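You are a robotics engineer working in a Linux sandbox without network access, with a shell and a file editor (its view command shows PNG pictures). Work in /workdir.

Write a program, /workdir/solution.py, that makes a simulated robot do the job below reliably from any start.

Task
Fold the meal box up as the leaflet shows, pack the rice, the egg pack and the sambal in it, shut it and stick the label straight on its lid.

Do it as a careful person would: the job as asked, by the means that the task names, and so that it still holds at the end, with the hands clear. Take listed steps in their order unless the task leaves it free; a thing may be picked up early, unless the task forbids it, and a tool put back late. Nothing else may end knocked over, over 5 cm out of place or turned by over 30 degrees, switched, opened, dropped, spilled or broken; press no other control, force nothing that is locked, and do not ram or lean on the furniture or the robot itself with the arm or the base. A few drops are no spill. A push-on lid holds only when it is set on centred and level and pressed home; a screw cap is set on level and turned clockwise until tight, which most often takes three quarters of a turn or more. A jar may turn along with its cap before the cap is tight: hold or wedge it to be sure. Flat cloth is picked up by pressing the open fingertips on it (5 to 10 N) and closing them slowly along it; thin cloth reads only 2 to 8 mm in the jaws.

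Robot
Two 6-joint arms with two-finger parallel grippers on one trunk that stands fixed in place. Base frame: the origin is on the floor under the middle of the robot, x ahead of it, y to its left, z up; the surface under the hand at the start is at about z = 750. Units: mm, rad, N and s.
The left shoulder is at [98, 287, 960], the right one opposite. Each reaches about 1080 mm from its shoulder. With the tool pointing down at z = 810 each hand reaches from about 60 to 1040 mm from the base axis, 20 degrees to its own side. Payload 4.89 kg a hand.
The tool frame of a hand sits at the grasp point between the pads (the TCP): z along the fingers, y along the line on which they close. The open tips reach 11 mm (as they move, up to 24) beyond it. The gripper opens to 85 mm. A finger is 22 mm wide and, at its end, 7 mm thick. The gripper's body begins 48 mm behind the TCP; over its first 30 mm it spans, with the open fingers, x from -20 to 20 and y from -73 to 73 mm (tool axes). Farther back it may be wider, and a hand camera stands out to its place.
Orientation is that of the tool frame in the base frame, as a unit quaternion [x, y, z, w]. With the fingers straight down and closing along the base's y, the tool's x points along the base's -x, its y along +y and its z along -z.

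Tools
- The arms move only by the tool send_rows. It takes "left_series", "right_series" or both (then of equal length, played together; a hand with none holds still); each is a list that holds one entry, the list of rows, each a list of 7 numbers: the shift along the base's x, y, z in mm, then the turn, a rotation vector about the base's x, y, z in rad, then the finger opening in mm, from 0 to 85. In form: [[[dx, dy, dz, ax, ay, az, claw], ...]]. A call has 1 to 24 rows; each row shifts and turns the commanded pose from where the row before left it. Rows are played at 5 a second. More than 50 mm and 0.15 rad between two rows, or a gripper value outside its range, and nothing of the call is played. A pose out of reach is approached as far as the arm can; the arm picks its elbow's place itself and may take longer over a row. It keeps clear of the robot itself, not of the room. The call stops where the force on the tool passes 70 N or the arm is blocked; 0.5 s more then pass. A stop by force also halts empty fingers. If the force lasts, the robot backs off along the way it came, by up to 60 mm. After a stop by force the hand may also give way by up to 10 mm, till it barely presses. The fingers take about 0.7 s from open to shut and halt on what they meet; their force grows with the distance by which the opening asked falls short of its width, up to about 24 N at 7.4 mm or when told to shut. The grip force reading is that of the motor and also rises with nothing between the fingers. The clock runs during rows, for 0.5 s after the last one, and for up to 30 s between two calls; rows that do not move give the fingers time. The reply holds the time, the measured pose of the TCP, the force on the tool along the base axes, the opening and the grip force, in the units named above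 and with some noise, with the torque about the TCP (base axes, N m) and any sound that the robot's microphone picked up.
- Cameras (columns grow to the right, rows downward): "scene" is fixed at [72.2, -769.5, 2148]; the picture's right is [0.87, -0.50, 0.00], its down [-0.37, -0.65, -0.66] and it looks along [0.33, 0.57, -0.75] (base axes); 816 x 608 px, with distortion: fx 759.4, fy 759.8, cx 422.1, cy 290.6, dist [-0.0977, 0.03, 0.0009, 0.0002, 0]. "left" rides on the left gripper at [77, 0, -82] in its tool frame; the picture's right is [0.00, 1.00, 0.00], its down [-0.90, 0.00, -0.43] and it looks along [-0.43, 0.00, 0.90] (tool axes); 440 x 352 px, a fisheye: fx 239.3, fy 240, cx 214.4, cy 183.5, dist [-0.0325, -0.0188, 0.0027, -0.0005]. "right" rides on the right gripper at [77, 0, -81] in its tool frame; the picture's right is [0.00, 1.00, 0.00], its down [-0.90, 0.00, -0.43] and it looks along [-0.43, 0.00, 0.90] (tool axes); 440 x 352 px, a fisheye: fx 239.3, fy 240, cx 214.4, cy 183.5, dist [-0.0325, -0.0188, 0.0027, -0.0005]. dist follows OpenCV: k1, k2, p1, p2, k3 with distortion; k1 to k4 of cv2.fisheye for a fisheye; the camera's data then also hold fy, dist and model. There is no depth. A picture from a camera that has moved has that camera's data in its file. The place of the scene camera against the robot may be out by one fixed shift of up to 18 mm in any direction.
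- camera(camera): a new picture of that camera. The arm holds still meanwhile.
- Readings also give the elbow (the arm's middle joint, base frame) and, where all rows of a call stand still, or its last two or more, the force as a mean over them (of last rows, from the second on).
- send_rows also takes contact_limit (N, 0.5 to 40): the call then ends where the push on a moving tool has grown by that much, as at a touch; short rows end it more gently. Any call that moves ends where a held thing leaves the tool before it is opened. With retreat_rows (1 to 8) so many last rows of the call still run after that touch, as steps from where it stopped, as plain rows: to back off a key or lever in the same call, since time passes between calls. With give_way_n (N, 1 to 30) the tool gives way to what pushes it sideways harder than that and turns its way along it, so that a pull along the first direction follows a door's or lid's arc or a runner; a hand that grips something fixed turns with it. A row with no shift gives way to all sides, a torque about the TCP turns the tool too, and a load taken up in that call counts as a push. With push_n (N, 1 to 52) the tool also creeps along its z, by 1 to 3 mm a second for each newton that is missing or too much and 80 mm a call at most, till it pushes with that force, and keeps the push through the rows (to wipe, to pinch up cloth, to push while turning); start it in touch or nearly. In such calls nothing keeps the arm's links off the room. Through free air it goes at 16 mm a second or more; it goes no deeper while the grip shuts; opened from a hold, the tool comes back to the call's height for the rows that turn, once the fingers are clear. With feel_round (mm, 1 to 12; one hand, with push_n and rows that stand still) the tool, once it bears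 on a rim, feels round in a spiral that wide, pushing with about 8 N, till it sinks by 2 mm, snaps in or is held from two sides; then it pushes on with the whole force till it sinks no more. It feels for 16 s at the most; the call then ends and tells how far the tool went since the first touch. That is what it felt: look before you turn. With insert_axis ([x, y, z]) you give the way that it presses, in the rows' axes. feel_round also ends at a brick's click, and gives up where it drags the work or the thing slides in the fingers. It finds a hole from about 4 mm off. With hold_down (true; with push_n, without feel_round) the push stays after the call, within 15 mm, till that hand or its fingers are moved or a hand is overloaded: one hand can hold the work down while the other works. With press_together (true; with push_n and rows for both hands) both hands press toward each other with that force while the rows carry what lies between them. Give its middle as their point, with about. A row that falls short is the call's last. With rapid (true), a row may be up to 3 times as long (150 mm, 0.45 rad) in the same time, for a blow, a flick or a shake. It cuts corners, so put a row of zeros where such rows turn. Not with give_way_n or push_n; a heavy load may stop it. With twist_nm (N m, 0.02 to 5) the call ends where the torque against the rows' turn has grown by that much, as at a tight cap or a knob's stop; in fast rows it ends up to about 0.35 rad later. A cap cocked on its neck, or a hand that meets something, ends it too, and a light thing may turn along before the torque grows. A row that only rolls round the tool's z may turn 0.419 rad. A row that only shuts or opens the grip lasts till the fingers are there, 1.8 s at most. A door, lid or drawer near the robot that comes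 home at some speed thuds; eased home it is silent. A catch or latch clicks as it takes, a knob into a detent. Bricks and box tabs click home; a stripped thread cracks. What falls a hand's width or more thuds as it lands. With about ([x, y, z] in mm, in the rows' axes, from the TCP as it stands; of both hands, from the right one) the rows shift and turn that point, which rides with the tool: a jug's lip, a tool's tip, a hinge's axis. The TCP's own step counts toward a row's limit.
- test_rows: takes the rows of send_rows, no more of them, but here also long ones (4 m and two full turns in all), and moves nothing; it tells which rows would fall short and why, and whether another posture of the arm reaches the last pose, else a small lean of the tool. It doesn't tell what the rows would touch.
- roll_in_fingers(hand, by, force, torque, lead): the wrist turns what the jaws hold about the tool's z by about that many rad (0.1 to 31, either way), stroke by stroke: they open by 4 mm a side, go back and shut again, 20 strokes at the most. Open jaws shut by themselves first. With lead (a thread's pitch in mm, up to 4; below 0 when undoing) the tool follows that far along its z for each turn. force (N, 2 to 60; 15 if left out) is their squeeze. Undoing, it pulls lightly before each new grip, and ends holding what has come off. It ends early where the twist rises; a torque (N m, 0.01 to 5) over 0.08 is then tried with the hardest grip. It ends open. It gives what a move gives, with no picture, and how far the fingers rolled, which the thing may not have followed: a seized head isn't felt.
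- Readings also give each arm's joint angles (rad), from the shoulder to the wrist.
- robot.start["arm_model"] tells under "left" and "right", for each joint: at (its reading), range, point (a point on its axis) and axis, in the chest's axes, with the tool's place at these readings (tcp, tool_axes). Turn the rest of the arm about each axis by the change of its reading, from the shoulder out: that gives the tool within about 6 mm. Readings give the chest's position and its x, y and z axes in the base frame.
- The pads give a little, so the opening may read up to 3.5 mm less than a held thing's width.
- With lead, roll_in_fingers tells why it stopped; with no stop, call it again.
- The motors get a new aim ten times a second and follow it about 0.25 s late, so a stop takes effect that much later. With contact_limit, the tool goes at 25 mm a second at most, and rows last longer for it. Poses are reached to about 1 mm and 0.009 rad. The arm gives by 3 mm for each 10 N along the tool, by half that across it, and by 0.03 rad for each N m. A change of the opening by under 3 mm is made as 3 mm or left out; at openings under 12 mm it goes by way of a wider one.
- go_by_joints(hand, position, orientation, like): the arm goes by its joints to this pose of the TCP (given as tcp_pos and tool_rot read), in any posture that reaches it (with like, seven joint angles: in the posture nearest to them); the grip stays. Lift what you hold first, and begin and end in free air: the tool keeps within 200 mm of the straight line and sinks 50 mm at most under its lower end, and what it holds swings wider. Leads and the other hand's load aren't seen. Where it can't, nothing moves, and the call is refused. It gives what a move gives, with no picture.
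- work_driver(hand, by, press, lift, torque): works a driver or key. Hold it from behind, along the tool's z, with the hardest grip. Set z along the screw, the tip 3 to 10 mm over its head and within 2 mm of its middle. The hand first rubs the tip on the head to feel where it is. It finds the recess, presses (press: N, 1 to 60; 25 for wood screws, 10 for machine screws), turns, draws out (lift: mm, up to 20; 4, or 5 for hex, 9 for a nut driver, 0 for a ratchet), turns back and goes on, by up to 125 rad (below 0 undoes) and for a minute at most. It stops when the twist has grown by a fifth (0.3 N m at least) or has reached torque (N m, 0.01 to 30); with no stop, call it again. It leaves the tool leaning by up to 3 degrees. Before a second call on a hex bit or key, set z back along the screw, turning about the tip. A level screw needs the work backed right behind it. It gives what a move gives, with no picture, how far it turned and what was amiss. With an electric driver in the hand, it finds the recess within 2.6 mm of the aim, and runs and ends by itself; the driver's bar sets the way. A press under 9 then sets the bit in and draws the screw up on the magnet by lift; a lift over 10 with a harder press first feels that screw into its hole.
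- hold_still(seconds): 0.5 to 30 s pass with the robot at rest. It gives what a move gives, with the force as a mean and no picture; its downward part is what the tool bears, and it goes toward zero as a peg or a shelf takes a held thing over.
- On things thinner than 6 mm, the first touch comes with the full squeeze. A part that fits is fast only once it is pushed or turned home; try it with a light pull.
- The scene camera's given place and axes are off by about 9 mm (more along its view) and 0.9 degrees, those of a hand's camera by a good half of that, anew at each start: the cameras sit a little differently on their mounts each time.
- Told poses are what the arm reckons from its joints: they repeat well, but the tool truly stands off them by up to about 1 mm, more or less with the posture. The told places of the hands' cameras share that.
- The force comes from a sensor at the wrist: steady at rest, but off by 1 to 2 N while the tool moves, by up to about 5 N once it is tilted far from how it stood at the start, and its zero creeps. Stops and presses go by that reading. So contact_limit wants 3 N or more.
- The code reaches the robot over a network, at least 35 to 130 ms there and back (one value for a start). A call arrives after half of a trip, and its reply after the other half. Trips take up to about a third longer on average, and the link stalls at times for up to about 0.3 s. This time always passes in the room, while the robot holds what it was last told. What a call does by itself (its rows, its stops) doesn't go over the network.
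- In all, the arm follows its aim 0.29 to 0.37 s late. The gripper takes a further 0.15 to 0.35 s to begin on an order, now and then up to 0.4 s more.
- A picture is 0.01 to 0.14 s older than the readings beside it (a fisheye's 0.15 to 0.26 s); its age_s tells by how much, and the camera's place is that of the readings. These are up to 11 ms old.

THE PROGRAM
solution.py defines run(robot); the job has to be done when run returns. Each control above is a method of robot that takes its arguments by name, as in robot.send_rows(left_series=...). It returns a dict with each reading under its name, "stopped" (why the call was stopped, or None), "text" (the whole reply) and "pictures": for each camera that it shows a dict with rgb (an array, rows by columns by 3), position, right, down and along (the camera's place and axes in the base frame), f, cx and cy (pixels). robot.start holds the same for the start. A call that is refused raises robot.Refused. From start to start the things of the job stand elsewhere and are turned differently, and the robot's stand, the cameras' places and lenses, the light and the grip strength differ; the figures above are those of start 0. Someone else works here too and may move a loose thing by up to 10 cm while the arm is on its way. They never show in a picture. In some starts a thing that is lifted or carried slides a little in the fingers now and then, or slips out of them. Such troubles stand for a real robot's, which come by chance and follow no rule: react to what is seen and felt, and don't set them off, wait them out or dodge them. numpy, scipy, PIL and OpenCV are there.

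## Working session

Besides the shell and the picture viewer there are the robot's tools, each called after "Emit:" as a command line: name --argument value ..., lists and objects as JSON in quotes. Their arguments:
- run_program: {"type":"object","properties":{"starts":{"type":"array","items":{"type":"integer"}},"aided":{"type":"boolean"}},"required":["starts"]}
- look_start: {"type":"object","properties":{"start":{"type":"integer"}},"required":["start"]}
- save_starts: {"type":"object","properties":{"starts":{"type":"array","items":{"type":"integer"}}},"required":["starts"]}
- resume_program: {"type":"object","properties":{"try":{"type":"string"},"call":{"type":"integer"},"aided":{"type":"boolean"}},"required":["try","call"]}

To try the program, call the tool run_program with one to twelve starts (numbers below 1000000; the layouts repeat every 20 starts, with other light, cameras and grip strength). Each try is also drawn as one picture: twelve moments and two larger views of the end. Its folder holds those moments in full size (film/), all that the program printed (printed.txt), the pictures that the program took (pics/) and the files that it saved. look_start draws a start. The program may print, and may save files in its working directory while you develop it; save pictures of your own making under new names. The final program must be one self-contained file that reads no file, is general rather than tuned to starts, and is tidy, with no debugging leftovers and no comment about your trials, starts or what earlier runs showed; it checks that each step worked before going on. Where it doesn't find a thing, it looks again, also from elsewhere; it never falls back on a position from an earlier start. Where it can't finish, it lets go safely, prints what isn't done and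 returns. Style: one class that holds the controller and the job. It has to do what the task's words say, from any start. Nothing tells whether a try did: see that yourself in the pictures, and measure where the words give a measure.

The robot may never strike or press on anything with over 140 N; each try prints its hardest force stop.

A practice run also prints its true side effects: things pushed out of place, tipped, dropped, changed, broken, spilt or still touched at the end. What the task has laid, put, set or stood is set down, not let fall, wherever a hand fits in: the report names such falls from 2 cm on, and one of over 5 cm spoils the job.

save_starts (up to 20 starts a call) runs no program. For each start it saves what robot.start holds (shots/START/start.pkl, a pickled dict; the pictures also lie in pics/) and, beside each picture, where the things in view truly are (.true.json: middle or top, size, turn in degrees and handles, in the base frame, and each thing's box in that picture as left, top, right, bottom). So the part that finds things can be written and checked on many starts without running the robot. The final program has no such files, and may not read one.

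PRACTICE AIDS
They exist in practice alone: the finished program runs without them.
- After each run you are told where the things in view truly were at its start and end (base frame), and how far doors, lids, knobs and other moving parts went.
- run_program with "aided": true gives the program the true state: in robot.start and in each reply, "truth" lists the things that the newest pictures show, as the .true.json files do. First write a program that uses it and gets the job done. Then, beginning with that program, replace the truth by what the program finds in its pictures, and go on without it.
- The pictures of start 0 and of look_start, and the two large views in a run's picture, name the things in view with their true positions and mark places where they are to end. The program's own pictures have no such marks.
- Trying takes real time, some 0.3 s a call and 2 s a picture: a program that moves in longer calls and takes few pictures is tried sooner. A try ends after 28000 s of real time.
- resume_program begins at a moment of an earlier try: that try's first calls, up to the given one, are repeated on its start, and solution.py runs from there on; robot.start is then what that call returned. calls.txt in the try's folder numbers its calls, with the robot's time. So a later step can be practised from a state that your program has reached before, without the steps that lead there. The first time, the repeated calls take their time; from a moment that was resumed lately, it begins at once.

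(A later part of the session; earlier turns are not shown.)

```bash
cd /workdir; ls; wc -l *.py; cat job.py
```

```text
__pycache__
dev.py
fake.py
job.py
job_022.py
job_029.py
job_040.py
job_044.py
job_046.py
job_052.py
lab.py
lib.py
model.py
pics
plan.py
runs
shots
sol_steps.py
solution.py
start0
steps.py
t1.py
t2.py
t3.py
t4.py
t5.py
t6.py
t7.py
tools.py
v
    78 dev.py
    44 fake.py
   682 job.py
   285 job_022.py
   408 job_029.py
   423 job_040.py
   415 job_044.py
   532 job_046.py
   587 job_052.py
    13 lab.py
    85 lib.py
   121 model.py
    22 plan.py
     8 sol_steps.py
     3 solution.py
    24 steps.py
    23 t1.py
    66 t2.py
    12 t3.py
    25 t4.py
    13 t5.py
    21 t6.py
    16 t7.py
    53 tools.py
  3959 total
import re
from functools import partial

import numpy as np
from scipy.spatial.transform import Rotation as Rot

LEFT, RIGHT = 1, -1
HAND = {LEFT: 'left', RIGHT: 'right'}
DOWN = np.diag([-1.0, 1.0, -1.0])
CARD = 2.6
HALF_U, HALF_V, WALL = 60.4, 98.4, 73.0
PINCH, LAY, LABEL_V = 17.0, 36.0, -20.8
# width in the jaws, lean of the hand, place in the box (ahead, side)
FOOD = {'rice': (50, 18, 14, LEFT), 'egg pack': (48, 18, 19, RIGHT), 'sambal': (47, 0, -29, 0)}


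def rot(axis, degrees):
    return Rot.from_euler(axis, degrees, degrees=True).as_matrix()


def sin(degrees):
    return np.sin(np.radians(degrees))


def cos(degrees):
    return np.cos(np.radians(degrees))


def tool(turn=0.0, left=0.0, near=0.0):
    """Fingers down, turned about their own axis, the hand leaning to the left and toward the robot."""
    return rot('y', -near) @ rot('x', -left) @ rot('z', turn) @ DOWN


def tip_length(opening):
    """How far the fingertips reach beyond the TCP."""
    return 24 - 57 * (cos(6) - np.sqrt(1 - (opening / 114 - sin(6)) ** 2))


def chain(lengths, bends):
    """Reach and height of the lower free edge of a row of hinged panels."""
    a = np.cumsum(bends)
    return (np.dot(lengths, cos(a)) + CARD / 2 * sin(a[-1]),
            np.dot(lengths, sin(a)) + CARD / 2 * (1 - cos(a[-1])))


def beside(angle, length, height, lean):
    """Where the shut fingers' tip stands, out from a flap's hinge, when they touch its outside."""
    up = np.arange(0.0, 42)
    half = np.where(up < 7, 3.7 + np.sqrt(3.3 ** 2 - np.maximum(3.3 - up, 0) ** 2), 13)
    x = up * sin(lean) - half * cos(lean)
    z = height + up * cos(lean) + half * sin(lean)
    along = (z - CARD / 2 + CARD / 2 * cos(angle)) / sin(angle)
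    face = along * cos(angle) + CARD / 2 * sin(angle)
    return np.max((face - x)[along <= length]), height


def outline(corners, spacing=15.0):
    """Points along a closed polygon."""
    corners = np.array(corners, float)
    return np.vstack([np.linspace(a, b, int(np.linalg.norm(b - a) / spacing) + 1, endpoint=False)
                      for a, b in zip(corners, np.roll(corners, -1, 0))])


def mirrored(corners, side):
    return outline(np.array(corners) * [1, side])


def gap(points, poses, block):
    """Least distance from box-frame points to a rectangle (middle, turn, half sizes), for each pose x, y, turn of the box."""
    middle, turn, half = block
    z = np.exp(1j * np.radians(poses[:, 2:])) * (points @ [1, 1j]) + (poses[:, :2] - middle[:2]) @ [[1], [1j]]
    z = z * np.exp(-1j * np.radians(turn))
    x, y = np.abs(z.real) - half[0], np.abs(z.imag) - half[1]
    return (np.hypot(np.maximum(x, 0), np.maximum(y, 0)) + np.minimum(np.maximum(x, y), 0)).min(1)


# Plan views in the box's frame (ahead, sideways) of what must stay clear of the other things.
BODY = [(-135, -150), (-135, 150), (95, 150), (95, -150)]
FLAT_SIDE = [(-62, 100), (-62, 251), (62, 251), (62, 100)]
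EDGE_FINGER = [(-12, 250), (-12, 276), (12, 276), (12, 250)]
WING_HAND = [(200, 90), (200, 135), (322, 165), (333, 135), (310, 90)]
EAR_HAND = [(128, 125), (132, 240), (118, 262), (37, 278), (-10, 265), (-130, 220), (-130, 125)]
SIDE_HAND = [(-22, 190), (-16, 328), (16, 328), (22, 190)]


class Job:
    def __init__(self, robot):
        self.robot = robot
        self.state = robot.start
        self.aim = {s: self.pose(s) for s in HAND}
        self.grip = {s: float(np.clip(self.read(s, 'gripper_width'), 0, 85)) for s in HAND}
        self.origin = np.array([0.0, 0.0, 750.0])
        self.axes = np.eye(3)
        self.shape = {}

    # ---------------------------------------------------------------- moving
    def read(self, side, what):
        return np.array(self.state[HAND[side] + '_' + what], float)

    def pose(self, side):
        return self.read(side, 'tcp_pos'), Rot.from_quat(self.read(side, 'tool_rot')).as_matrix()

    def tip(self, side):
        p, r = self.pose(side)
        return self.axes.T @ (p + r[:, 2] * tip_length(self.grip[side]) - self.origin)

    def at(self, point, orientation, opening=0.0, across=0.0):
        r = self.axes @ orientation
        return self.origin + self.axes @ np.array(point, float) - r @ [0, across, tip_length(opening)], r, opening

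    def by(self, side, shift, opening=None):
        p, r = self.aim[side]
        return p + self.axes @ np.array(shift, float), r, self.grip[side] if opening is None else opening

    def send(self, rows, **options):
        self.state = self.robot.send_rows(**{HAND[s] + '_series': [r] for s, r in rows.items()}, **options)
        return self.state['stopped']

    def move(self, ways, step=48.0, turn=0.145, rest=0, carrying=False, **options):
        """Takes the hands through their lists of (position, orientation, opening); returns why it stopped short, if it did."""
        rows, poses = {}, {}
        for side, way in ways.items():
            (p0, r0), rows[side], poses[side] = self.aim[side], [], []
            for p, r, opening, *pace in way:
                d, w = p - p0, Rot.from_matrix(r @ r0.T).as_rotvec()
                n = int(max(1, np.ceil(np.linalg.norm(d) / (pace[0] if pace else step)), np.ceil(np.linalg.norm(w) / turn)))
                rows[side] += [[*map(float, d / n), *map(float, w / n), float(opening)]] * n
                poses[side] += [(p0 + d * k / n, Rot.from_rotvec(w * k / n).as_matrix() @ r0, opening) for k in range(1, n + 1)]
                p0, r0 = p, r
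        count = max(map(len, rows.values())) + rest
        for r in rows.values():
            r += [[0.0] * 6 + r[-1][6:]] * (count - len(r))
        for i in range(0, count, 24):
            stopped = self.send({s: r[i:i + 24] for s, r in rows.items()}, **options)
            if stopped:
                row = re.search(r'row (\d+)', self.state['text'])
                reached = i + int(row[1]) if row else i + 1
                for side in ways:
                    self.aim[side], self.grip[side] = self.pose(side), rows[side][reached - 1][6]
                if 'left the tool' not in stopped or carrying:
                    return stopped
                remaining = {s: p[min(reached, len(p)) - 1:] for s, p in poses.items()}
                return self.move(remaining, rest=rest, **options)
        for side, way in ways.items():
            self.aim[side], self.grip[side] = way[-1][:2], way[-1][2]

    def push(self, side, direction, force, rows=8, **options):
        self.send({side: [[0.0] * 6 + [self.grip[side]]] * rows}, push_n=force,
                  insert_axis=[float(x) for x in self.axes @ direction], **options)
        self.aim[side] = self.pose(side)

    def withdraw(self, side, shift, opening=None, **options):
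        self.move({side: [self.by(side, shift, opening)]}, rest=1, **options)
        self.aim[side] = self.pose(side)

    def hold(self, side, force):
        self.push(side, [0, 0, -1], force, hold_down=True)

    def wait(self, seconds):
        self.state = self.robot.hold_still(seconds=seconds)

    def note(self, text):
        pass

    # ---------------------------------------------------------------- folding
    def catch_edge(self, side, inward, force):
        """Lands the shut fingers beside a flat flap and presses them against its cut edge."""
        if self.move({side: [self.by(side, [0, 0, -5])]}, step=0.7, contact_limit=3):
            self.push(side, [0, 0, -1], 4, rows=5)
        else:
            self.move({side: [self.by(side, [0, 0, 2])]})
        self.note('landed')
        self.push(side, inward, force, rows=9)
        self.note('edge')

    def overlook(self, side):
        return self.at([-10, 240 * side, 230], tool(-90 * side, left=15 * side), 85)

    def approach(self, hover):
        """Takes the hands to their places over the box, and follows if it has been moved meanwhile."""
        for _ in range(4):
            self.move(hover())
            if self.locate() < 6:
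                return
        raise RuntimeError('the box does not stay in its place')

    def let_go(self, side):
        self.withdraw(side, [0, 0, 22], min(self.grip[side] + 4, 85) if self.grip[side] else 0)

    def hold_base(self, side, start, r):
        """One hand presses the base on the table while the other one comes down to its start."""
        lean = tool(-90 * side, left=30 * side)
        self.approach(lambda: {side: [self.at([-22, 70 * side, 110], lean, 30)], -side: [self.at(start + [0, 0, 110], r)]})
        self.move({side: [self.at([-22, 0, 10], lean, 30)]})
        self.hold(side, 32)
        self.note('base held')
        self.locate()

    def hold_flat_side(self, side, worker_way):
        r = tool(-90 * side, left=3 * side)
        self.move({side: [self.at([-25, 225 * side, 110], r, 80), self.at([0, 228 * side, 8], r, 80)], -side: worker_way})
        self.hold(side, 28)
        self.note('side held')
        self.locate()

    def behind_lid(self, side, angle, radius=176, s=120, lead=0.0):
        lean = np.interp(angle, [30, 70], [10, 0])
        x, z = beside(angle, radius, radius * sin(angle) - np.interp(angle, [30, 90], [28, 22]) * (sin(angle) if angle > 90 else 1), lean)
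        return self.at([HALF_U + x - lead, s * side, z], tool(-90 * side, left=side * np.interp(s, [114, 120], [0, 12]), near=-lean))

    def before_front(self, side, angle, lead=0.0):
        lean = np.interp(angle, [50, 120], [22, 5])
        x, z = beside(angle, WALL, WALL * sin(angle) - 16 * (sin(angle) if angle > 90 else 1), lean)
        return self.at([-HALF_U - x + lead, -50 * side, z], tool(-90 * side, near=lean))

    def shifted(self, pose, shift):
        return (pose[0] + self.axes @ np.array(shift, float), *pose[1:])

    def fold_back(self, side):
        normal = np.array([0.944, 0.33 * side, 0])
        edge = np.array([231.5, 120 * side, 0])
        r = tool(-70.7 * side)

        def arc(first, angles):
            x0, z0 = chain([WALL, 98], [first, 0])
            points = [chain([WALL, 98], [a, min(0.7 * (a - first), 13)]) for a in angles]
            return [self.by(side, [x - x0, 0, z - z0]) for x, z in points]

        start = edge + 13 * normal
        self.hold_base(-side, start, r)
        self.move({side: [self.at(start + [0, 0, 3], r)]}, rest=1)
        self.catch_edge(side, -normal, 9)
        way = arc(0, (1, 2.5, 5, 8, 12, 16, 20, 25, 30, 35, 40, 44))
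        self.move({side: way}, step=15, rest=5)
        self.note('back lift')
        start = edge + 17 * normal + [0, 0, 3]
        r = tool(-70.7 * side, near=-10)
        self.move({side: way[::-1][1:5] + [self.at(start + [8, 0, 60], r), self.at(start, r)]}, step=25)
        self.note('back lifted')
        self.push(side, -normal, 5, rows=9)
        self.note('edge again')
        way = arc(7, (9, 12, 16, 21, 27, 34, 42, 50, 58, 66, 74, 80))
        self.move({side: way}, step=20)
        self.note('back lift 2')
        self.move({side: way[::-1][1:9]}, step=30)
        self.shape['back'] = 22
        self.note('back lifted 2')

        back = partial(self.behind_lid, side)
        self.let_go(-side)
        self.hold_flat_side(-side, [back(22, 176, 114, -6)])
        path = [(a, 176, 114, 3) for a in (28, 36, 45, 55, 65, 75, 85, 95, 105, 115)]
        path += [(122, 160, 80), (128, 125, 30), (134, 103, -15), (143, 103, -15), (151, 103, -15), (157, 103, -15)]
        self.move({side: [back(*p) for p in path]}, step=25)
        self.wait(4)
        self.note('back held')
        self.move({side: [back(*p) for p in path[::-1][3:11]]}, step=35)
        self.withdraw(side, [15, 70 * side, 0])
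        self.let_go(-side)
        self.move({s: [self.by(s, [0, 0, 110]), self.overlook(s)] for s in HAND})
        self.shape['back'] = 86
        self.note('back done')
        self.locate()

    def best_place(self, lying, needs):
        """A place for the box within easy reach where it and the hands keep off the board and the feeder.

        lying: the box's own outline; needs: (weight, outline, block) for each thing to keep apart."""
        here = np.array([*self.origin[:2], np.degrees(np.arctan2(self.axes[1, 0], self.axes[0, 0]))])
        grid = np.stack(np.meshgrid(self.first_x + np.arange(-25, 146, 10), np.arange(-160, 221, 10), np.arange(-30, 31, 5)), -1)
        poses = np.vstack([here, grid.reshape(-1, 3)])
        x, y, turn = poses.T
        cost = (np.maximum(530 - x, 0) / 12) ** 2 + (np.maximum(x - 620, 0) / 30) ** 2 + (np.maximum(abs(y) - 50, 0) / 40) ** 2 + (turn / 8) ** 2
        cost += np.abs(poses - here) @ [0.005, 0.005, 0.02] + 4 * (np.arange(len(poses)) > 0)
        for weight, points, block in needs + [(1, lying, self.board), (1, lying, self.feeder)]:
            cost += weight * (np.maximum(24 - gap(points, poses, block), 0) / 3) ** 2
        for i in np.argsort(cost):
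            way = np.linspace(here, poses[i], 12)
            gaps = [gap(lying, way, block) for block in (self.board, self.feeder)]
            if all(g.min() >= min(g[0], 15) - 2 for g in gaps):
                return None if i == 0 else poses[i]

    def slide_box(self, place):
        """Slides the box over the table by its upright tuck flap."""
        if place is None:
            return
        side = RIGHT
        r = tool(-90 * side, near=-4)
        self.move({side: [self.at([70, 190 * side, 290], r, 85)], -side: [self.overlook(-side)]})
        self.approach(lambda: {side: [self.at([84, 0, 290], r, 85)]})
        self.move({side: [self.at([79, 0, 228], r, 85)]})
        self.move({side: [self.by(side, [0, 0, 0], 0)]}, rest=1)
        self.note('tuck held')
        p, r = self.aim[side]
        origin, axes = np.array([*place[:2], self.origin[2]]), rot('z', place[2])
        turn = axes @ self.axes.T
        old = self.origin, self.axes
        self.origin, self.axes = origin, axes
        self.move({side: [(origin + turn @ (p - old[0]), turn @ r, 0)], -side: [self.overlook(-side)]}, step=15, turn=0.06, rest=1)
        self.move({side: [self.by(side, [0, 0, 0], 60)]}, rest=1)
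        self.move({side: [self.by(side, [4, 0, 65]), self.by(side, [-10, 190 * side, 65]), self.overlook(side)]})
        self.note('slid')
        self.locate()

    def make_room(self, stage):
        flat = {'walls': (LEFT, RIGHT), 'left': (LEFT, RIGHT), 'right': (RIGHT,)}[stage]
        lying = np.vstack([outline(BODY)] + [mirrored(FLAT_SIDE, s) for s in flat])
        ears = [(mirrored(EAR_HAND, RIGHT), self.feeder)]
< truncated lines 365-450 >
... [self.by(side, [0, -side * 77 * (1 - cos(a)), 75 * sin(a)]) for a in (2, *range(5, 58, 4))]
        self.move({side: way})
        self.note('side lift')
        self.withdraw(side, [0, 42 * side, -10])
        self.shape[HAND[side] + ' inner'] = 20
        self.note('side lifted')
        self.locate()

        def fingertip(s, z, lean, opening, finger):
            r = tool(0, left=lean * side, near=np.interp(lean, [10, 35], [4, 0]))
            return self.at(np.array([0, side * s, z]) + 3.3 * r[:, 2], r, opening, across=finger * side * (opening / 2 + 3.5))

        def pusher(slope, lead=0.0):
            s, z = np.add(chain([WALL, 6.9], [0, slope / 5]), beside(slope, 69.3, 69.3 * sin(slope) - 22, 22))
            return self.at([0, side * (HALF_V + s - lead), max(z, 5)], tool(0, left=22 * side))

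        def roller(slope, lean, opening):
            return fingertip(175 + 51 * cos(slope) + 7 * sin(slope), 7 + 51 * sin(slope) - 7 * cos(slope), lean, opening, -1)

        def lifter(angle, radius, off, lean, opening):
            return fingertip(HALF_V + radius * cos(angle) + off * sin(angle), CARD / 2 + radius * sin(angle) - off * cos(angle), lean, opening, 1)

        def astride(z, near, opening):
            return self.at([0, side * (99.7 - max(opening, 9.5) / 2), z], tool(0, near=near), opening)

        self.move({side: [pusher(20, -12)]})
        way = [pusher(a) for a in (20, 28, 38, 50)]
        way += [roller(*p) for p in ((62, 22, 24), (72, 22, 24), (85, 25, 24), (100, 29, 30), (115, 35, 38), (130, 40, 46))]
        way += [lifter(0, 86, -3.5, 40, 50), lifter(0, 82, -1.9, 40, 50), lifter(0, 78.5, -1.9, 40, 50)]
        self.move({side: way}, step=14)
        self.note('rolled over')
        way = [lifter(*p, 50) for p in ((3, 78, -1, 40), (7, 77.5, 0.5, 42), (12, 76.5, 2.5, 45), (20, 74, 4.6, 48), (32, 71, 4.6, 50),
                                        (45, 68, 4.6, 48), (60, 65, 4.6, 42), (74, 62, 4.6, 32), (86, 58, 4.6, 18), (88, 52, 4.6, 8))]
        self.move({side: way + [astride(45, 15, 48)]}, step=14)
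        self.note('raised')
        self.let_go(-side)
        self.move({-side: [self.by(-side, [-10, -20 * side, 90]), self.by(-side, [-30, -150 * side, 140])]})
        self.note('holder gone')
        self.move({side: [astride(z, 15, opening) for z, opening in ((39, 42), (33, 36), (29, 31), (26, 26), (23, 21), (21, 16), (19, 12), (17, 8), (14, 8), (11, 8))]})
        self.note('down')
        self.push(side, [0, 0, -1], 45, rows=10)
        self.note('pressed')
        self.withdraw(side, [0, 0, 22], 50)
        self.note('opened')
        self.move({side: [self.by(side, [-10, 0, 80]), self.overlook(side)], -side: [self.overlook(-side)]})
        self.shape.update({f'{HAND[side]} {part}': 90 for part in ('outer', 'top', 'inner', 'front ear', 'back ear')}, front=89, back=89)
        self.note('rolled')
        self.locate()

    # ---------------------------------------------------------------- packing
    def pack(self, name):
        width, near, u, side = FOOD[name]

        def holding(foot, axes, opening, back=0.0):
            r = axes @ tool(near=near)
            return foot + axes @ [0, 0, 7] - r[:, 2] * (tip_length(width) + back), r, opening

        foot, turn = self.find_food(name)
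        turn = (turn + 100) % 180 - 100
        self.move({LEFT: [(foot + rot('z', turn) @ [0, 0, 190], rot('z', turn) @ tool(), 85)]})
        self.look()
        self.move({LEFT: [self.shifted(holding(foot, rot('z', turn), width + 18), [0, 0, 70])]})
        self.look()
        foot, turn = self.find_food(name)
        turn = (turn + 100) % 180 - 100
        grasp = holding(foot, rot('z', turn), width + 18)
        self.move({LEFT: [self.shifted(grasp, [0, 0, 35]), grasp]}, rest=1)
        self.note('at ' + name)
        self.move({LEFT: [self.by(LEFT, [0, 0, 0], 0)]}, rest=1)
        self.note('gripped')
        tilt = 22 * abs(side)
        v = side * (31 + width / 2 * cos(tilt)) if side else -11

        def inside(opening, back=0.0):
            foot = self.origin + self.axes @ [u, v, CARD + 1 + width / 2 * sin(tilt)]
            return holding(foot, self.axes @ rot('x', tilt * side), opening, back)

        self.move({LEFT: [self.by(LEFT, [0, 0, 110]), self.shifted(inside(0), [-25 - u, 230 - v, 110])]}, carrying=True)
        self.locate()
        place = inside(0)
        self.move({LEFT: [self.shifted(place, [-25 - u, 90 - v, 110]), self.shifted(place, [-10, -12 * side, 100]),
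                          self.shifted(place, [0, -10 * side, 15]), (*place, 8)]}, rest=1, carrying=True)
        self.note('placed')
        self.move({LEFT: [inside(width + 6)]}, rest=1)
        clear = inside(width + 6, 30)
        self.move({LEFT: [(*clear, 10), self.shifted(clear, [-20, 0, 95]), self.at([-40, 0, 190], tool(), 85)]})
        self.note('packed')
        self.locate()
        self.move({LEFT: [self.at([-50, 240, 190], tool(), 85)]})

    # ---------------------------------------------------------------- shutting
    def take_tuck(self, side):
        r = tool(-90 * side, near=-2)
        self.move({side: [self.at([50, 190 * side, 290], r, 85)]})
        self.approach(lambda: {side: [self.at([68, 0, 290], r, 85)], -side: [self.overlook(-side)]})
        self.move({side: [self.at([65, 0, 232], r, 85)]})
        self.move({side: [self.by(side, [0, 0, 0], 0)]}, rest=1)
        self.hold(side, 8)
        self.note('tuck held')
        self.locate()

    def fold_wing(self, side):
        r = rot('z', 4 * side) @ tool(0, left=side * 60)

        def wing(angle, gap=0.0):
            along = np.array([-sin(angle), side * cos(angle), 0])
            out = np.array([cos(angle), side * sin(angle), 0])
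            finger = max(-out @ r @ [x, y, -4] + 4 * np.hypot(*(out @ r)[::2]) for x in (-7, 7) for y in (-7, 7))
            finger = max(finger, *(-out @ r @ [x, y, -7] for x in (-11, 11) for y in (-13, 13)))
            return self.at([63, side * 86.9, 135] + np.interp(angle, [0, 90], [48, 42]) * along + (CARD / 2 + finger + gap) * out, r)

        self.take_tuck(-side)
        first = wing(0, 15)
        self.move({side: [self.shifted(first, [-60, 110 * side, 50]), self.shifted(first, [0, 60 * side, 20]), first]})
        self.move({side: [wing(a) for a in (0, 15, 30, 45, 60, 75, 90, 105, 120, 134, 144, 150)]}, step=14)
        self.note('wing')
        self.wait(3)
        last = wing(70)
        self.move({side: [wing(a) for a in (130, 110, 90)] + [last, self.shifted(last, [-20, 70 * side, 20])]}, step=30)
        self.move({side: [self.overlook(side)]})
        self.shape[HAND[side] + ' wing'] = 86
        self.note('wing done')
        self.locate()

    def leave_tuck(self, side):
        self.move({side: [self.by(side, [0, 0, 3], 50)]}, rest=1)
        self.move({side: [self.by(side, [0, 0, 65]), self.by(side, [-10, 200 * side, 65]), self.overlook(side)]})

    def fold_tuck(self, side):
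        """Turns the pinched tuck flap about its crease."""
        p, r = self.pose(side)
        crease = self.origin + self.axes @ [self.tip(side)[0], 0, 190]

        def turned(angle, back=0.0, opening=0):
            turn = self.axes @ rot('y', -angle) @ self.axes.T
            return crease + self.axes @ [angle / 8, 0, 0] + turn @ (p - crease - back * r[:, 2]), turn @ r, opening

        self.move({side: [turned(a) for a in range(8, 81, 8)]})
        self.note('tuck')
        self.wait(3)
        self.move({side: [turned(a) for a in (72, 64, 56, 48)]})
        self.move({side: [turned(48, 0, 40)]}, rest=1)
        self.move({side: [turned(48, 55, 40)]})
        self.shape['tuck'] = 46
        self.note('tuck done')
        self.locate()

    def shut_lid(self, side):
        def fingertip_on(lid, tuck, along_lid, along_tuck):
            """Fingertip contacts on the outsides of the lid and the tuck flap, in the side view."""
            crease = np.array([HALF_U - 117.5 * sin(lid), 74.3 + 117.5 * cos(lid)])
            a = lid + tuck
            return (crease + along_lid * np.array([sin(lid), -cos(lid)]) + 4.6 * np.array([cos(lid), sin(lid)]),
                    crease + along_tuck * np.array([-sin(a), cos(a)]) + 4.6 * np.array([cos(a), sin(a)]))

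        def jaws(point, near, opening, finger):
            r = tool(-90 * side, near=near)
            return self.at(np.array([point[0], 15 * side, point[1]]) + 3.3 * r[:, 2], r, opening, across=finger * side * (opening / 2 + 3.3))

        def astride(lid, tuck, along_lid, along_tuck):
            back, front = fingertip_on(lid, tuck, along_lid, along_tuck)
            d = back - front
            return jaws(back, np.degrees(np.arctan2(d[1], d[0])), np.hypot(*d) - 6.6, 1)

        r = tool(90 * side, left=-18 * side)
        self.move({-side: [self.at([0, -150 * side, 130], r, 40), self.at([0, -103 * side, 82], r, 40)],
                   side: [self.shifted(jaws(fingertip_on(0, 44, 0, 50)[1], 0, 50, -1), [0, 0, 25])]})
        self.hold(-side, 20)
        self.note('wall held')
        self.locate()
        for way in ([jaws(fingertip_on(lid, tuck, 0, 49)[1], 0, 50, -1) for lid, tuck in ((0, 46), (4, 58), (7, 70), (7, 82))],
                    [jaws(fingertip_on(lid, tuck, 0, 47)[1], -5, 48, -1) for lid, tuck in ((6, 93), (4, 104))] + [astride(4, 116, 30, 45)],
                    [astride(a, 116, 30 + a / 7, 45 - a / 20) for a in range(10, 65, 6)],
                    [jaws(fingertip_on(lid, 0, at, 0)[0], near, 42, 1) for lid, at, near in ((67, 30, 20), (71, 24, 12), (77, 24, 5), (84, 25, 0), (90, 26, 0))]):
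            self.move({side: way}, step=14)
            self.note('lid')
        self.push(side, [0, 0, -1], 10, rows=10)
        self.note('lid pressed')
        self.withdraw(side, [0, 0, 60])
        self.let_go(-side)
        self.move({s: [self.overlook(s)] for s in HAND})
        self.shape.update({'lid': 91, 'tuck': 90, 'left wing': 90, 'right wing': 90})
        self.note('lid shut')
        self.locate()

    # ---------------------------------------------------------------- labelling
    def peel_label(self):
        """Takes the label off the feeder by a corner; its front third bends up about a line 15 mm before its middle."""
        middle, turn = self.find_label()
        axes = rot('z', turn)
        self.move({RIGHT: [(middle + axes @ [10, 0, 110], axes @ tool(), 85)]})
        self.look()
        self.move({RIGHT: [(middle + axes @ [0, -20, 70], axes @ tool(70, near=10), 85)]})
        self.look()
        middle, turn = self.find_label()
        axes = rot('z', turn)

        def pinch(angle, opening=0, back=0.0, shift=(0, 0, 0)):
            r = axes @ tool(90, near=90 - angle)
            return middle + axes @ np.add([-15.3, -35, 0], shift) - r[:, 2] * (PINCH + tip_length(0) + back), r, opening

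        self.move({RIGHT: [pinch(55, 44, 60), pinch(32, 44, 45)]})
        self.look()
        self.move({RIGHT: [pinch(32, 44)]}, rest=1)
        self.move({RIGHT: [pinch(32)]}, rest=2)
        self.note('pinched')
        self.move({RIGHT: [pinch(a) for a in range(40, 91, 5)]}, rest=1, carrying=True)
        self.note('turned')
        self.move({RIGHT: [pinch(90, shift=(3, 0, 15))]}, step=2, rest=1, carrying=True)
        self.note('peel')
        self.move({RIGHT: [pinch(90, shift=(20, 0, 100))]}, step=20, carrying=True)
        self.note('peeled')

    def lay_label(self):
        top, v = 76.0, LABEL_V - 35

        def pinch(slope, opening=0, shift=(0, 0, 0)):
            hinge = np.array([46 - 61.3 * cos(slope), v, top + 61.3 * sin(slope)])
            r = tool(90, near=90 - LAY)
            p, r, _ = self.at(hinge + shift - PINCH * r[:, 2], r)
            return p, r, opening

        self.move({RIGHT: [pinch(LAY, shift=(0, -60, 60)), pinch(LAY, shift=(0, 0, 25))], LEFT: [self.at([10, 40, 190], tool(-90, left=15), 85)]}, rest=2, carrying=True)
        self.note('over lid')
        self.locate()
        self.move({RIGHT: [pinch(a) for a in (LAY, 30, 25, 20, 15, 10, 5, 1)]}, step=4, rest=1, carrying=True)
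        self.note('laid')
        self.look()
        r = tool(-90, left=15)
        self.move({LEFT: [self.at([15, LABEL_V, top + 30], r, 24), self.at([15, LABEL_V, top + 3], r, 24)]})
        self.hold(LEFT, 8)
        self.move({RIGHT: [pinch(1, 8)]}, rest=2)
        self.move({RIGHT: [pinch(1, 8, (-25, 0, 10))]}, step=3)
        self.note('out')
        self.move({RIGHT: [self.by(RIGHT, [-25, 0, 25]), self.by(RIGHT, [-20, -100, 80]), self.overlook(RIGHT)]})
        self.withdraw(LEFT, [0, 0, 15])
        for u in (30, 0, -30):
            for opening in (0, 60):
                self.move({LEFT: [self.by(LEFT, [0, 0, 8]), self.at([u, LABEL_V, top + 12], tool(), opening), self.at([u, LABEL_V, top + 2], tool(), opening)]})
                self.push(LEFT, [0, 0, -1], 8, rows=6)
        self.move({LEFT: [self.by(LEFT, [0, 0, 40]), self.at([0, 0, 210], tool(), 85)]})
        self.note('labelled')
        self.locate()

    # ---------------------------------------------------------------- the job
    def survey(self):
        for side in HAND:
            self.move({-side: [self.at([0, -330 * side, 280], tool(60 * side), 85)]})
            for point, r in (([90, 20, 330], tool(-10 * side)), ([60, 70, 230], tool(-90 * side)),
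                             ([30, 150, 130], tool(-75 * side, left=35 * side)), ([-20, 60, 130], tool(0, near=25))):
                self.move({side: [self.at(np.multiply(point, [1, side, 1]), r, 85)]}, rest=1)
                self.look()
        self.move({s: [self.overlook(s)] for s in HAND})

    def back_hand(self):
        """The hand that has the more room and the shorter way to its wing of the lid."""
        here = np.array([[*self.origin[:2], np.degrees(np.arctan2(self.axes[1, 0], self.axes[0, 0]))]])

        def cost(side):
            room = min(gap(mirrored(WING_HAND, side), here, block)[0] for block in (self.board, self.feeder))
            way = np.linalg.norm((self.origin + self.axes @ [290, 125 * side, 0])[:2] - [60, 420 * side])
            return 3 * max(12 - room, 0) + max(way - 760, 0)
        return min((RIGHT, LEFT), key=cost)

    def work(self):
        self.survey()
        self.fold_back(self.back_hand())
        self.slide_box(self.make_room('walls'))
        self.fold_front(RIGHT)
        self.fold_ears(RIGHT)
        self.let_go(LEFT)
        self.hold_flat_side(RIGHT, [self.by(LEFT, [0, 0, 100])])
        self.fold_ears(LEFT)
        self.stand_walls(LEFT)
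        self.let_go(RIGHT)
        self.move({s: [self.by(s, [0, 20 * s, 80]), self.overlook(s)] for s in HAND})
        self.locate()
        for side in HAND:
            self.slide_box(self.make_room(HAND[side]))
            self.roll_side(side)
        for name in FOOD:
            self.pack(name)
        self.fold_wing(LEFT)
        self.leave_tuck(RIGHT)
        self.fold_wing(RIGHT)
        self.fold_tuck(LEFT)
        self.shut_lid(LEFT)
        self.peel_label()
        self.lay_label()
```

```bash
cd /workdir; cat dev.py; cat t2.py; cat fake.py
```

```text
import numpy as np, time
from job import *
from lib import SH
np.set_printoptions(precision=1,suppress=True,linewidth=200)
import pickle
class Tape:
    """records calls; on a resume, serves the first n calls from an earlier try's tape"""
    def __init__(s,robot,tr=None,n=0):
        s.r=robot; s.Refused=robot.Refused; s.n=n; s._n=0
        s.tape=pickle.load(open(f'/workdir/runs/{tr}/tape.pkl','rb'))[:n+1] if tr else [('start',{},robot.start)]
        s.start=s.tape[0][2]
    @property
    def live(s): return s._n>=s.n
    def __getattr__(s,name):
        def call(**kw):
            s._n+=1
            if s._n<=s.n:
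                nm,k,r=s.tape[s._n]
                if nm!=name: raise RuntimeError(f'tape mismatch at {s._n}: {nm} vs {name}')
                return r
            r=getattr(s.r,name)(**kw); s.tape.append((name,kw,r)); return r
        return call
    def save(s): pickle.dump(s.tape,open('tape.pkl','wb'))
class Dev(Job):
    def __init__(s,robot):
        super().__init__(robot); s.t0=time.time(); s.truth={}; s.last={}; s.tag='start'; s.shots=[]; s.eat(s.state); s.known=dict(s.truth); s.true_box(); s.first_x=s.origin[0]; s.things()
    def eat(s,r):
        s.truth={t['name']:t for t in r.get('truth',[])}
    def true_box(s):
        b=s.truth.get('meal box')
        if not b: return None
        old=s.origin; s.origin=np.array([b['centre'][0],b['centre'][1],750.]); s.axes=rot('z',b['yaw']+90)
        return np.linalg.norm(s.origin-old)
    def look(s):
        shot=dict(tag=s.tag,n=s.robot._n,shape=dict(s.shape),origin=s.origin,axes=s.axes,state={k:v for k,v in s.state.items() if k not in('pictures','truth','arm_model')},pics={})
        T={}
        for c in ('left','right'):
            shot['pics'][c]=s.pic(c); T.update(s.truth)
        s.truth=T; shot['truth']=T; s.known.update(T); s.shots.append(shot)
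    def locate(s):
        s.look()
        if 'meal box' not in s.truth: T=s.truth; s.pic(); s.truth={**T,**s.truth}
        return s.true_box() or 0
    def things(s):
        T=s.truth; L=T['label']; s.feeder=(np.array(L['centre'])+rot('z',L['yaw'])@[0,25,0],L['yaw'],(60,71))
        s.board=(sum(np.array(T[k]['centre']) for k in('rice','egg pack','sambal'))/3,T['rice']['yaw'],(62,138))
    def find_food(s,n):
        t=s.known[n]; return np.array([*t['centre'][:2],t['foot_top_z'][0]]),t['yaw']
    def find_label(s):
        t=s.known['label']; return np.array(t['centre']),t['yaw']+90
    def pic(s,c='scene'):
        r=s.robot.camera(camera=c); s.eat(r); return r['pictures'][c]
    def send(s,rows,**o):
        st=super().send(rows,**o); s.eat(s.state)
        x=[l for l in s.state['text'].split('\n') if not l.startswith(('left','right','chest','clock','stopped: None','stops so')) and l.strip()]
        if x and getattr(s.robot,'live',1): print('     >>',x)
        return st
    def wait(s,t): super().wait(t); s.eat(s.state)
    def note(s,tag):
        s.tag=tag; o=f'{tag} #{s.robot._n} t={s.state["clock"]}'
        for h in HAND:
            cur=np.r_[s.tip(h),s.read(h,'force')]
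            if np.abs(cur-s.last.get(h,cur+9)).max()<1.5: continue
            s.last[h]=cur; o+=f' |{HAND[h][0]} {s.tip(h)} F{s.axes.T@s.read(h,"force")} w{s.read(h,"gripper_width"):.0f}'
        now={SH[n]:t['now'] for n,t in s.truth.items() if n in SH}
        a=' '.join(f'{k}={v:.0f}' for k,v in now.items() if abs(v-s.last.get(k,0))>0.9)
        s.last.update({k:v for k,v in now.items() if abs(v-s.last.get(k,0))>0.9})
        b=s.truth.get('meal box')
        if b:
            d=s.axes.T@(np.array(b['centre'])-s.origin-[0,0,1]); y=b['yaw']+90-np.degrees(np.arctan2(s.axes[1,0],s.axes[0,0]))
            if np.abs(d).max()>1.1 or abs(y)>0.5 or b['tilt']: a+=f" box{d} yaw{y:.0f} tilt{b['tilt']}"
        for n in ('rice','egg pack','sambal','label'):
            t=s.truth.get(n)
            if t:
                cur=np.r_[t['centre'],t['yaw'],t['tilt']]
                if np.abs(cur-s.last.setdefault(n,cur)).max()>0.9: s.last[n]=cur; a+=f" {n[:4]}{s.axes.T@(np.array(t['centre'])-s.origin)} y{t['yaw']-np.degrees(np.arctan2(s.axes[1,0],s.axes[0,0])):.0f} t{t['tilt']}"
        import re
        if getattr(s.robot,'live',1): print(re.sub(r' +',' ',o+' | '+a).replace('[ ','['))
from fake import *
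from dev import *
import sys,os
from scipy.spatial import cKDTree
from multiprocessing import Pool
NM={'back':'B','front':'F','lid':'lid','tuck':'tuck'}
for s_,k in(('left','L'),('right','R')):
    for a,b in(('front ear','fe'),('back ear','be'),('outer','out'),('top','top'),('inner','in'),('wing','wing')): NM[f'{s_} {a}']=k+b
class D(Dev):
    def note(s,t): s.tag=t
    def look(s): pass
    def locate(s):
        if not s.origin[0]: s.true_box()
        return 0
    def slide_box(s,p):
        if p is not None: s.slides=getattr(s,'slides',[])+[p.astype(int).tolist()]
        super().slide_box(p)
    def back_hand(s): s.bh=super().back_hand(); return s.bh
def boxd(P,c,yaw,half):
    q=np.abs((P-c)@rot('z',yaw))-half
    return (np.linalg.norm(np.maximum(q,0),axis=1)+np.minimum(q.max(1),0)).min()
def links(a,q):
    p,R,A,P=a.fk(q); W=p-242*R[:,2]; E2=P[2]+A[2]*((P[1]-P[2])@A[2])
    segs=[('fore',P[2],P[3],48),('w1',P[3],P[4],44),('w2',P[4]+(P[4]-W)*0.0,W,44),('elb',P[2],E2,62),('upper',P[1],E2,58)]
    return [(n,np.linspace(x,y,int(np.linalg.norm(y-x)/20)+2),r) for n,x,y,r in segs]
def one(n):
    f=Fake(n); d=D(f); f.job=d; d.work(); T=f.T; seen={}
    L=T['label']; fe=(np.array(L['centre'])+rot('z',L['yaw'])@[0,41,-38],L['yaw'],np.array([60,55,37]))
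    bo=(np.array([*d.board[0][:2],765]),d.board[1],np.array([60,138,15]))
    cur={}; prev=None
    for i,L in enumerate(f.log):
        h=L['h']; a=f.arm[h]; m=np.minimum(L['q']-a.rng[:,0],a.rng[:,1]-L['q']); out=[]
        if L['e']>1.5 or L['er']>1: out.append(('reach',-round(L['e'])))
        if m.min()<0.06: out.append((f'limit{m.argmin()}',round(m.min(),2)))
        if L['sv']<0.1: out.append(('sing',round(L['sv'],2)))
        C=np.vstack([c[::3] for k,c in model.cloud(round(L['g']),6.0).items()])@L['R'].T+L['p']; K=links(a,L['q'])
        if L['tag'] not in('at rice','at egg pack','at sambal','gripped','placed','packed','rolled'):
            v=boxd(C,*bo)
            if v<8: out.append(('board',round(v)))
        v=boxd(C,*fe)
        if v<8 and L['tag'] not in('pinched','turned','peel','lid shut'): out.append(('feeder',round(v)))
        for nm,Q,r in K:
            z=Q[:,2].min()-750
            if z<95: out.append((nm+'_z',round(z)))
            v=boxd(Q,*fe)-r
            if v<15: out.append((nm+'_feeder',round(v)))
        cur[h]=(C,K)
        if len(cur)==2 and (i+1==len(f.log) or f.log[i+1]['h']==h or h=='right'):
            A=[np.vstack([cur[x][0][::2]]+[k[1] for k in cur[x][1]]) for x in cur]; Rr=[np.concatenate([0*cur[x][0][::2,0]]+[0*k[1][:,0]+k[2] for k in cur[x][1]]) for x in cur]
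            from scipy.spatial.distance import cdist
            v=(cdist(A[0],A[1])-Rr[0][:,None]-Rr[1][None]).min()
            if v<20: out.append(('arms',round(v)))
        if os.environ.get('GEO'):
            p=L['B'].T@(L['p']-L['o']); R=L['B'].T@L['R']; pan=model.panels(**{NM[k]:v for k,v in L['shape'].items()})
            for dd,part,pn in model.clear(p,R,L['g'],pan,3):
                if part[:3] not in('pad','bac'): out.append((part+'/'+pn,dd))
            for nm,Q,r in K:
                for pn,(Rk,t,poly) in pan.items():
                    v=model.pdist((Q-L['o'])@L['B'],Rk,t,poly).min()-r
                    if v<10: out.append((nm+'/'+pn,round(v)))
        for k,v in out:
            key=f"{L['tag']}>{h[0]}:{k}"; seen[key]=min(float(v),seen.get(key,1e9))
    return f"{n} t={round(f.clock)} calls={f._n} back={d.bh} {getattr(d,'slides',None)}\n    "+'; '.join(f'{k} {v:g}' for k,v in seen.items())
if __name__=='__main__':
    with Pool(2) as p:
        for r in p.imap(one,[int(a) for a in sys.argv[1:]] or range(20)): print(r,flush=True)
"""Kinematic stand-in for the robot: checks reach, joint limits and clearances offline."""
import numpy as np
from scipy.spatial.transform import Rotation as Rot
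import tools, model
class Fake:
    class Refused(Exception): pass
    def __init__(s,n,check=True):
        s.start=tools.start(n); s.T=tools.truth(n); s.start['truth']=list(s.T.values()); s._n=0; s.clock=0; s.job=None; s.log=[]; s.check=check
        s.arm={h:model.Arm(s.start['arm_model'][h]) for h in('left','right')}
        s.cmd={h:[np.array(s.start[h+'_tcp_pos'],float),Rot.from_quat(s.start[h+'_tool_rot']).as_matrix(),85] for h in s.arm}
    def reply(s):
        r=dict(s.start); s._n+=1; r['clock']=round(s.clock,1); r['text']=''; r['stopped']=None
        for h,(p,R,g) in s.cmd.items():
            r[h+'_tcp_pos']=p.copy(); r[h+'_tool_rot']=Rot.from_matrix(R).as_quat(); r[h+'_gripper_width']=g
        return r
    def send_rows(s,left_series=None,right_series=None,push_n=None,insert_axis=None,**o):
        S={h:x[0] for h,x in(('left',left_series),('right',right_series)) if x}
        N=len(list(S.values())[0]); assert N<=24
        for i in range(N):
            for h,rows in S.items():
                r=np.array(rows[i]); c=s.cmd[h]; k=3 if o.get('rapid') else 1
                assert np.linalg.norm(r[:3])<=50*k and np.linalg.norm(r[3:6])<=0.15*k,r
                c[0]=c[0]+r[:3]; c[1]=Rot.from_rotvec(r[3:6]).as_matrix()@c[1]; c[2]=r[6]
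                if push_n and i==0: c[0]=c[0]+np.array(insert_axis)*(3.2 if insert_axis[2] else 6.8)
                a=s.arm[h]; q,e,er,sv=a.ik(c[0],c[1]); dq=np.abs(q-a.q).max(); a.q=q
                s.log.append(dict(n=s._n+1,h=h,p=c[0],R=c[1],g=c[2],q=q,e=e,er=er,sv=sv,dq=dq,shape=dict(s.job.shape),o=s.job.origin,B=s.job.axes,tag=getattr(s.job,'tag','')))
        s.clock+=0.2*N+0.65
        return s.reply()
    def hold_still(s,seconds): s.clock+=seconds+0.15; return s.reply()
    def camera(s,camera): s._n+=1; return dict(pictures={camera:None},truth=s.start['truth'])
def report(f,geo=True,lim=6):
    seen={}
    for L in f.log:
        a=f.arm[L['h']]; m=np.minimum(L['q']-a.rng[:,0],a.rng[:,1]-L['q']); out=[]
        if L['e']>1.5 or L['er']>1: out.append(('reach',-round(L['e'])))
        if m.min()<0.1: out.append((f'limit{m.argmin()}',round(m.min(),2)))
        if L['sv']<0.12: out.append(('sing',round(L['sv'],2)))
        if geo:
            p=L['B'].T@(L['p']-L['o']); R=L['B'].T@L['R']
            for d,part,pan in model.clear(p,R,L['g'],model.panels(**L['shape']),lim):
                if part[:3] not in('pad','bac'): out.append((part+'/'+pan,d))
        for k,v in out:
            key=(L['n'],L['tag'],L['h'][0],k); seen[key]=min(v,seen.get(key,1e9))
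    return seen
```

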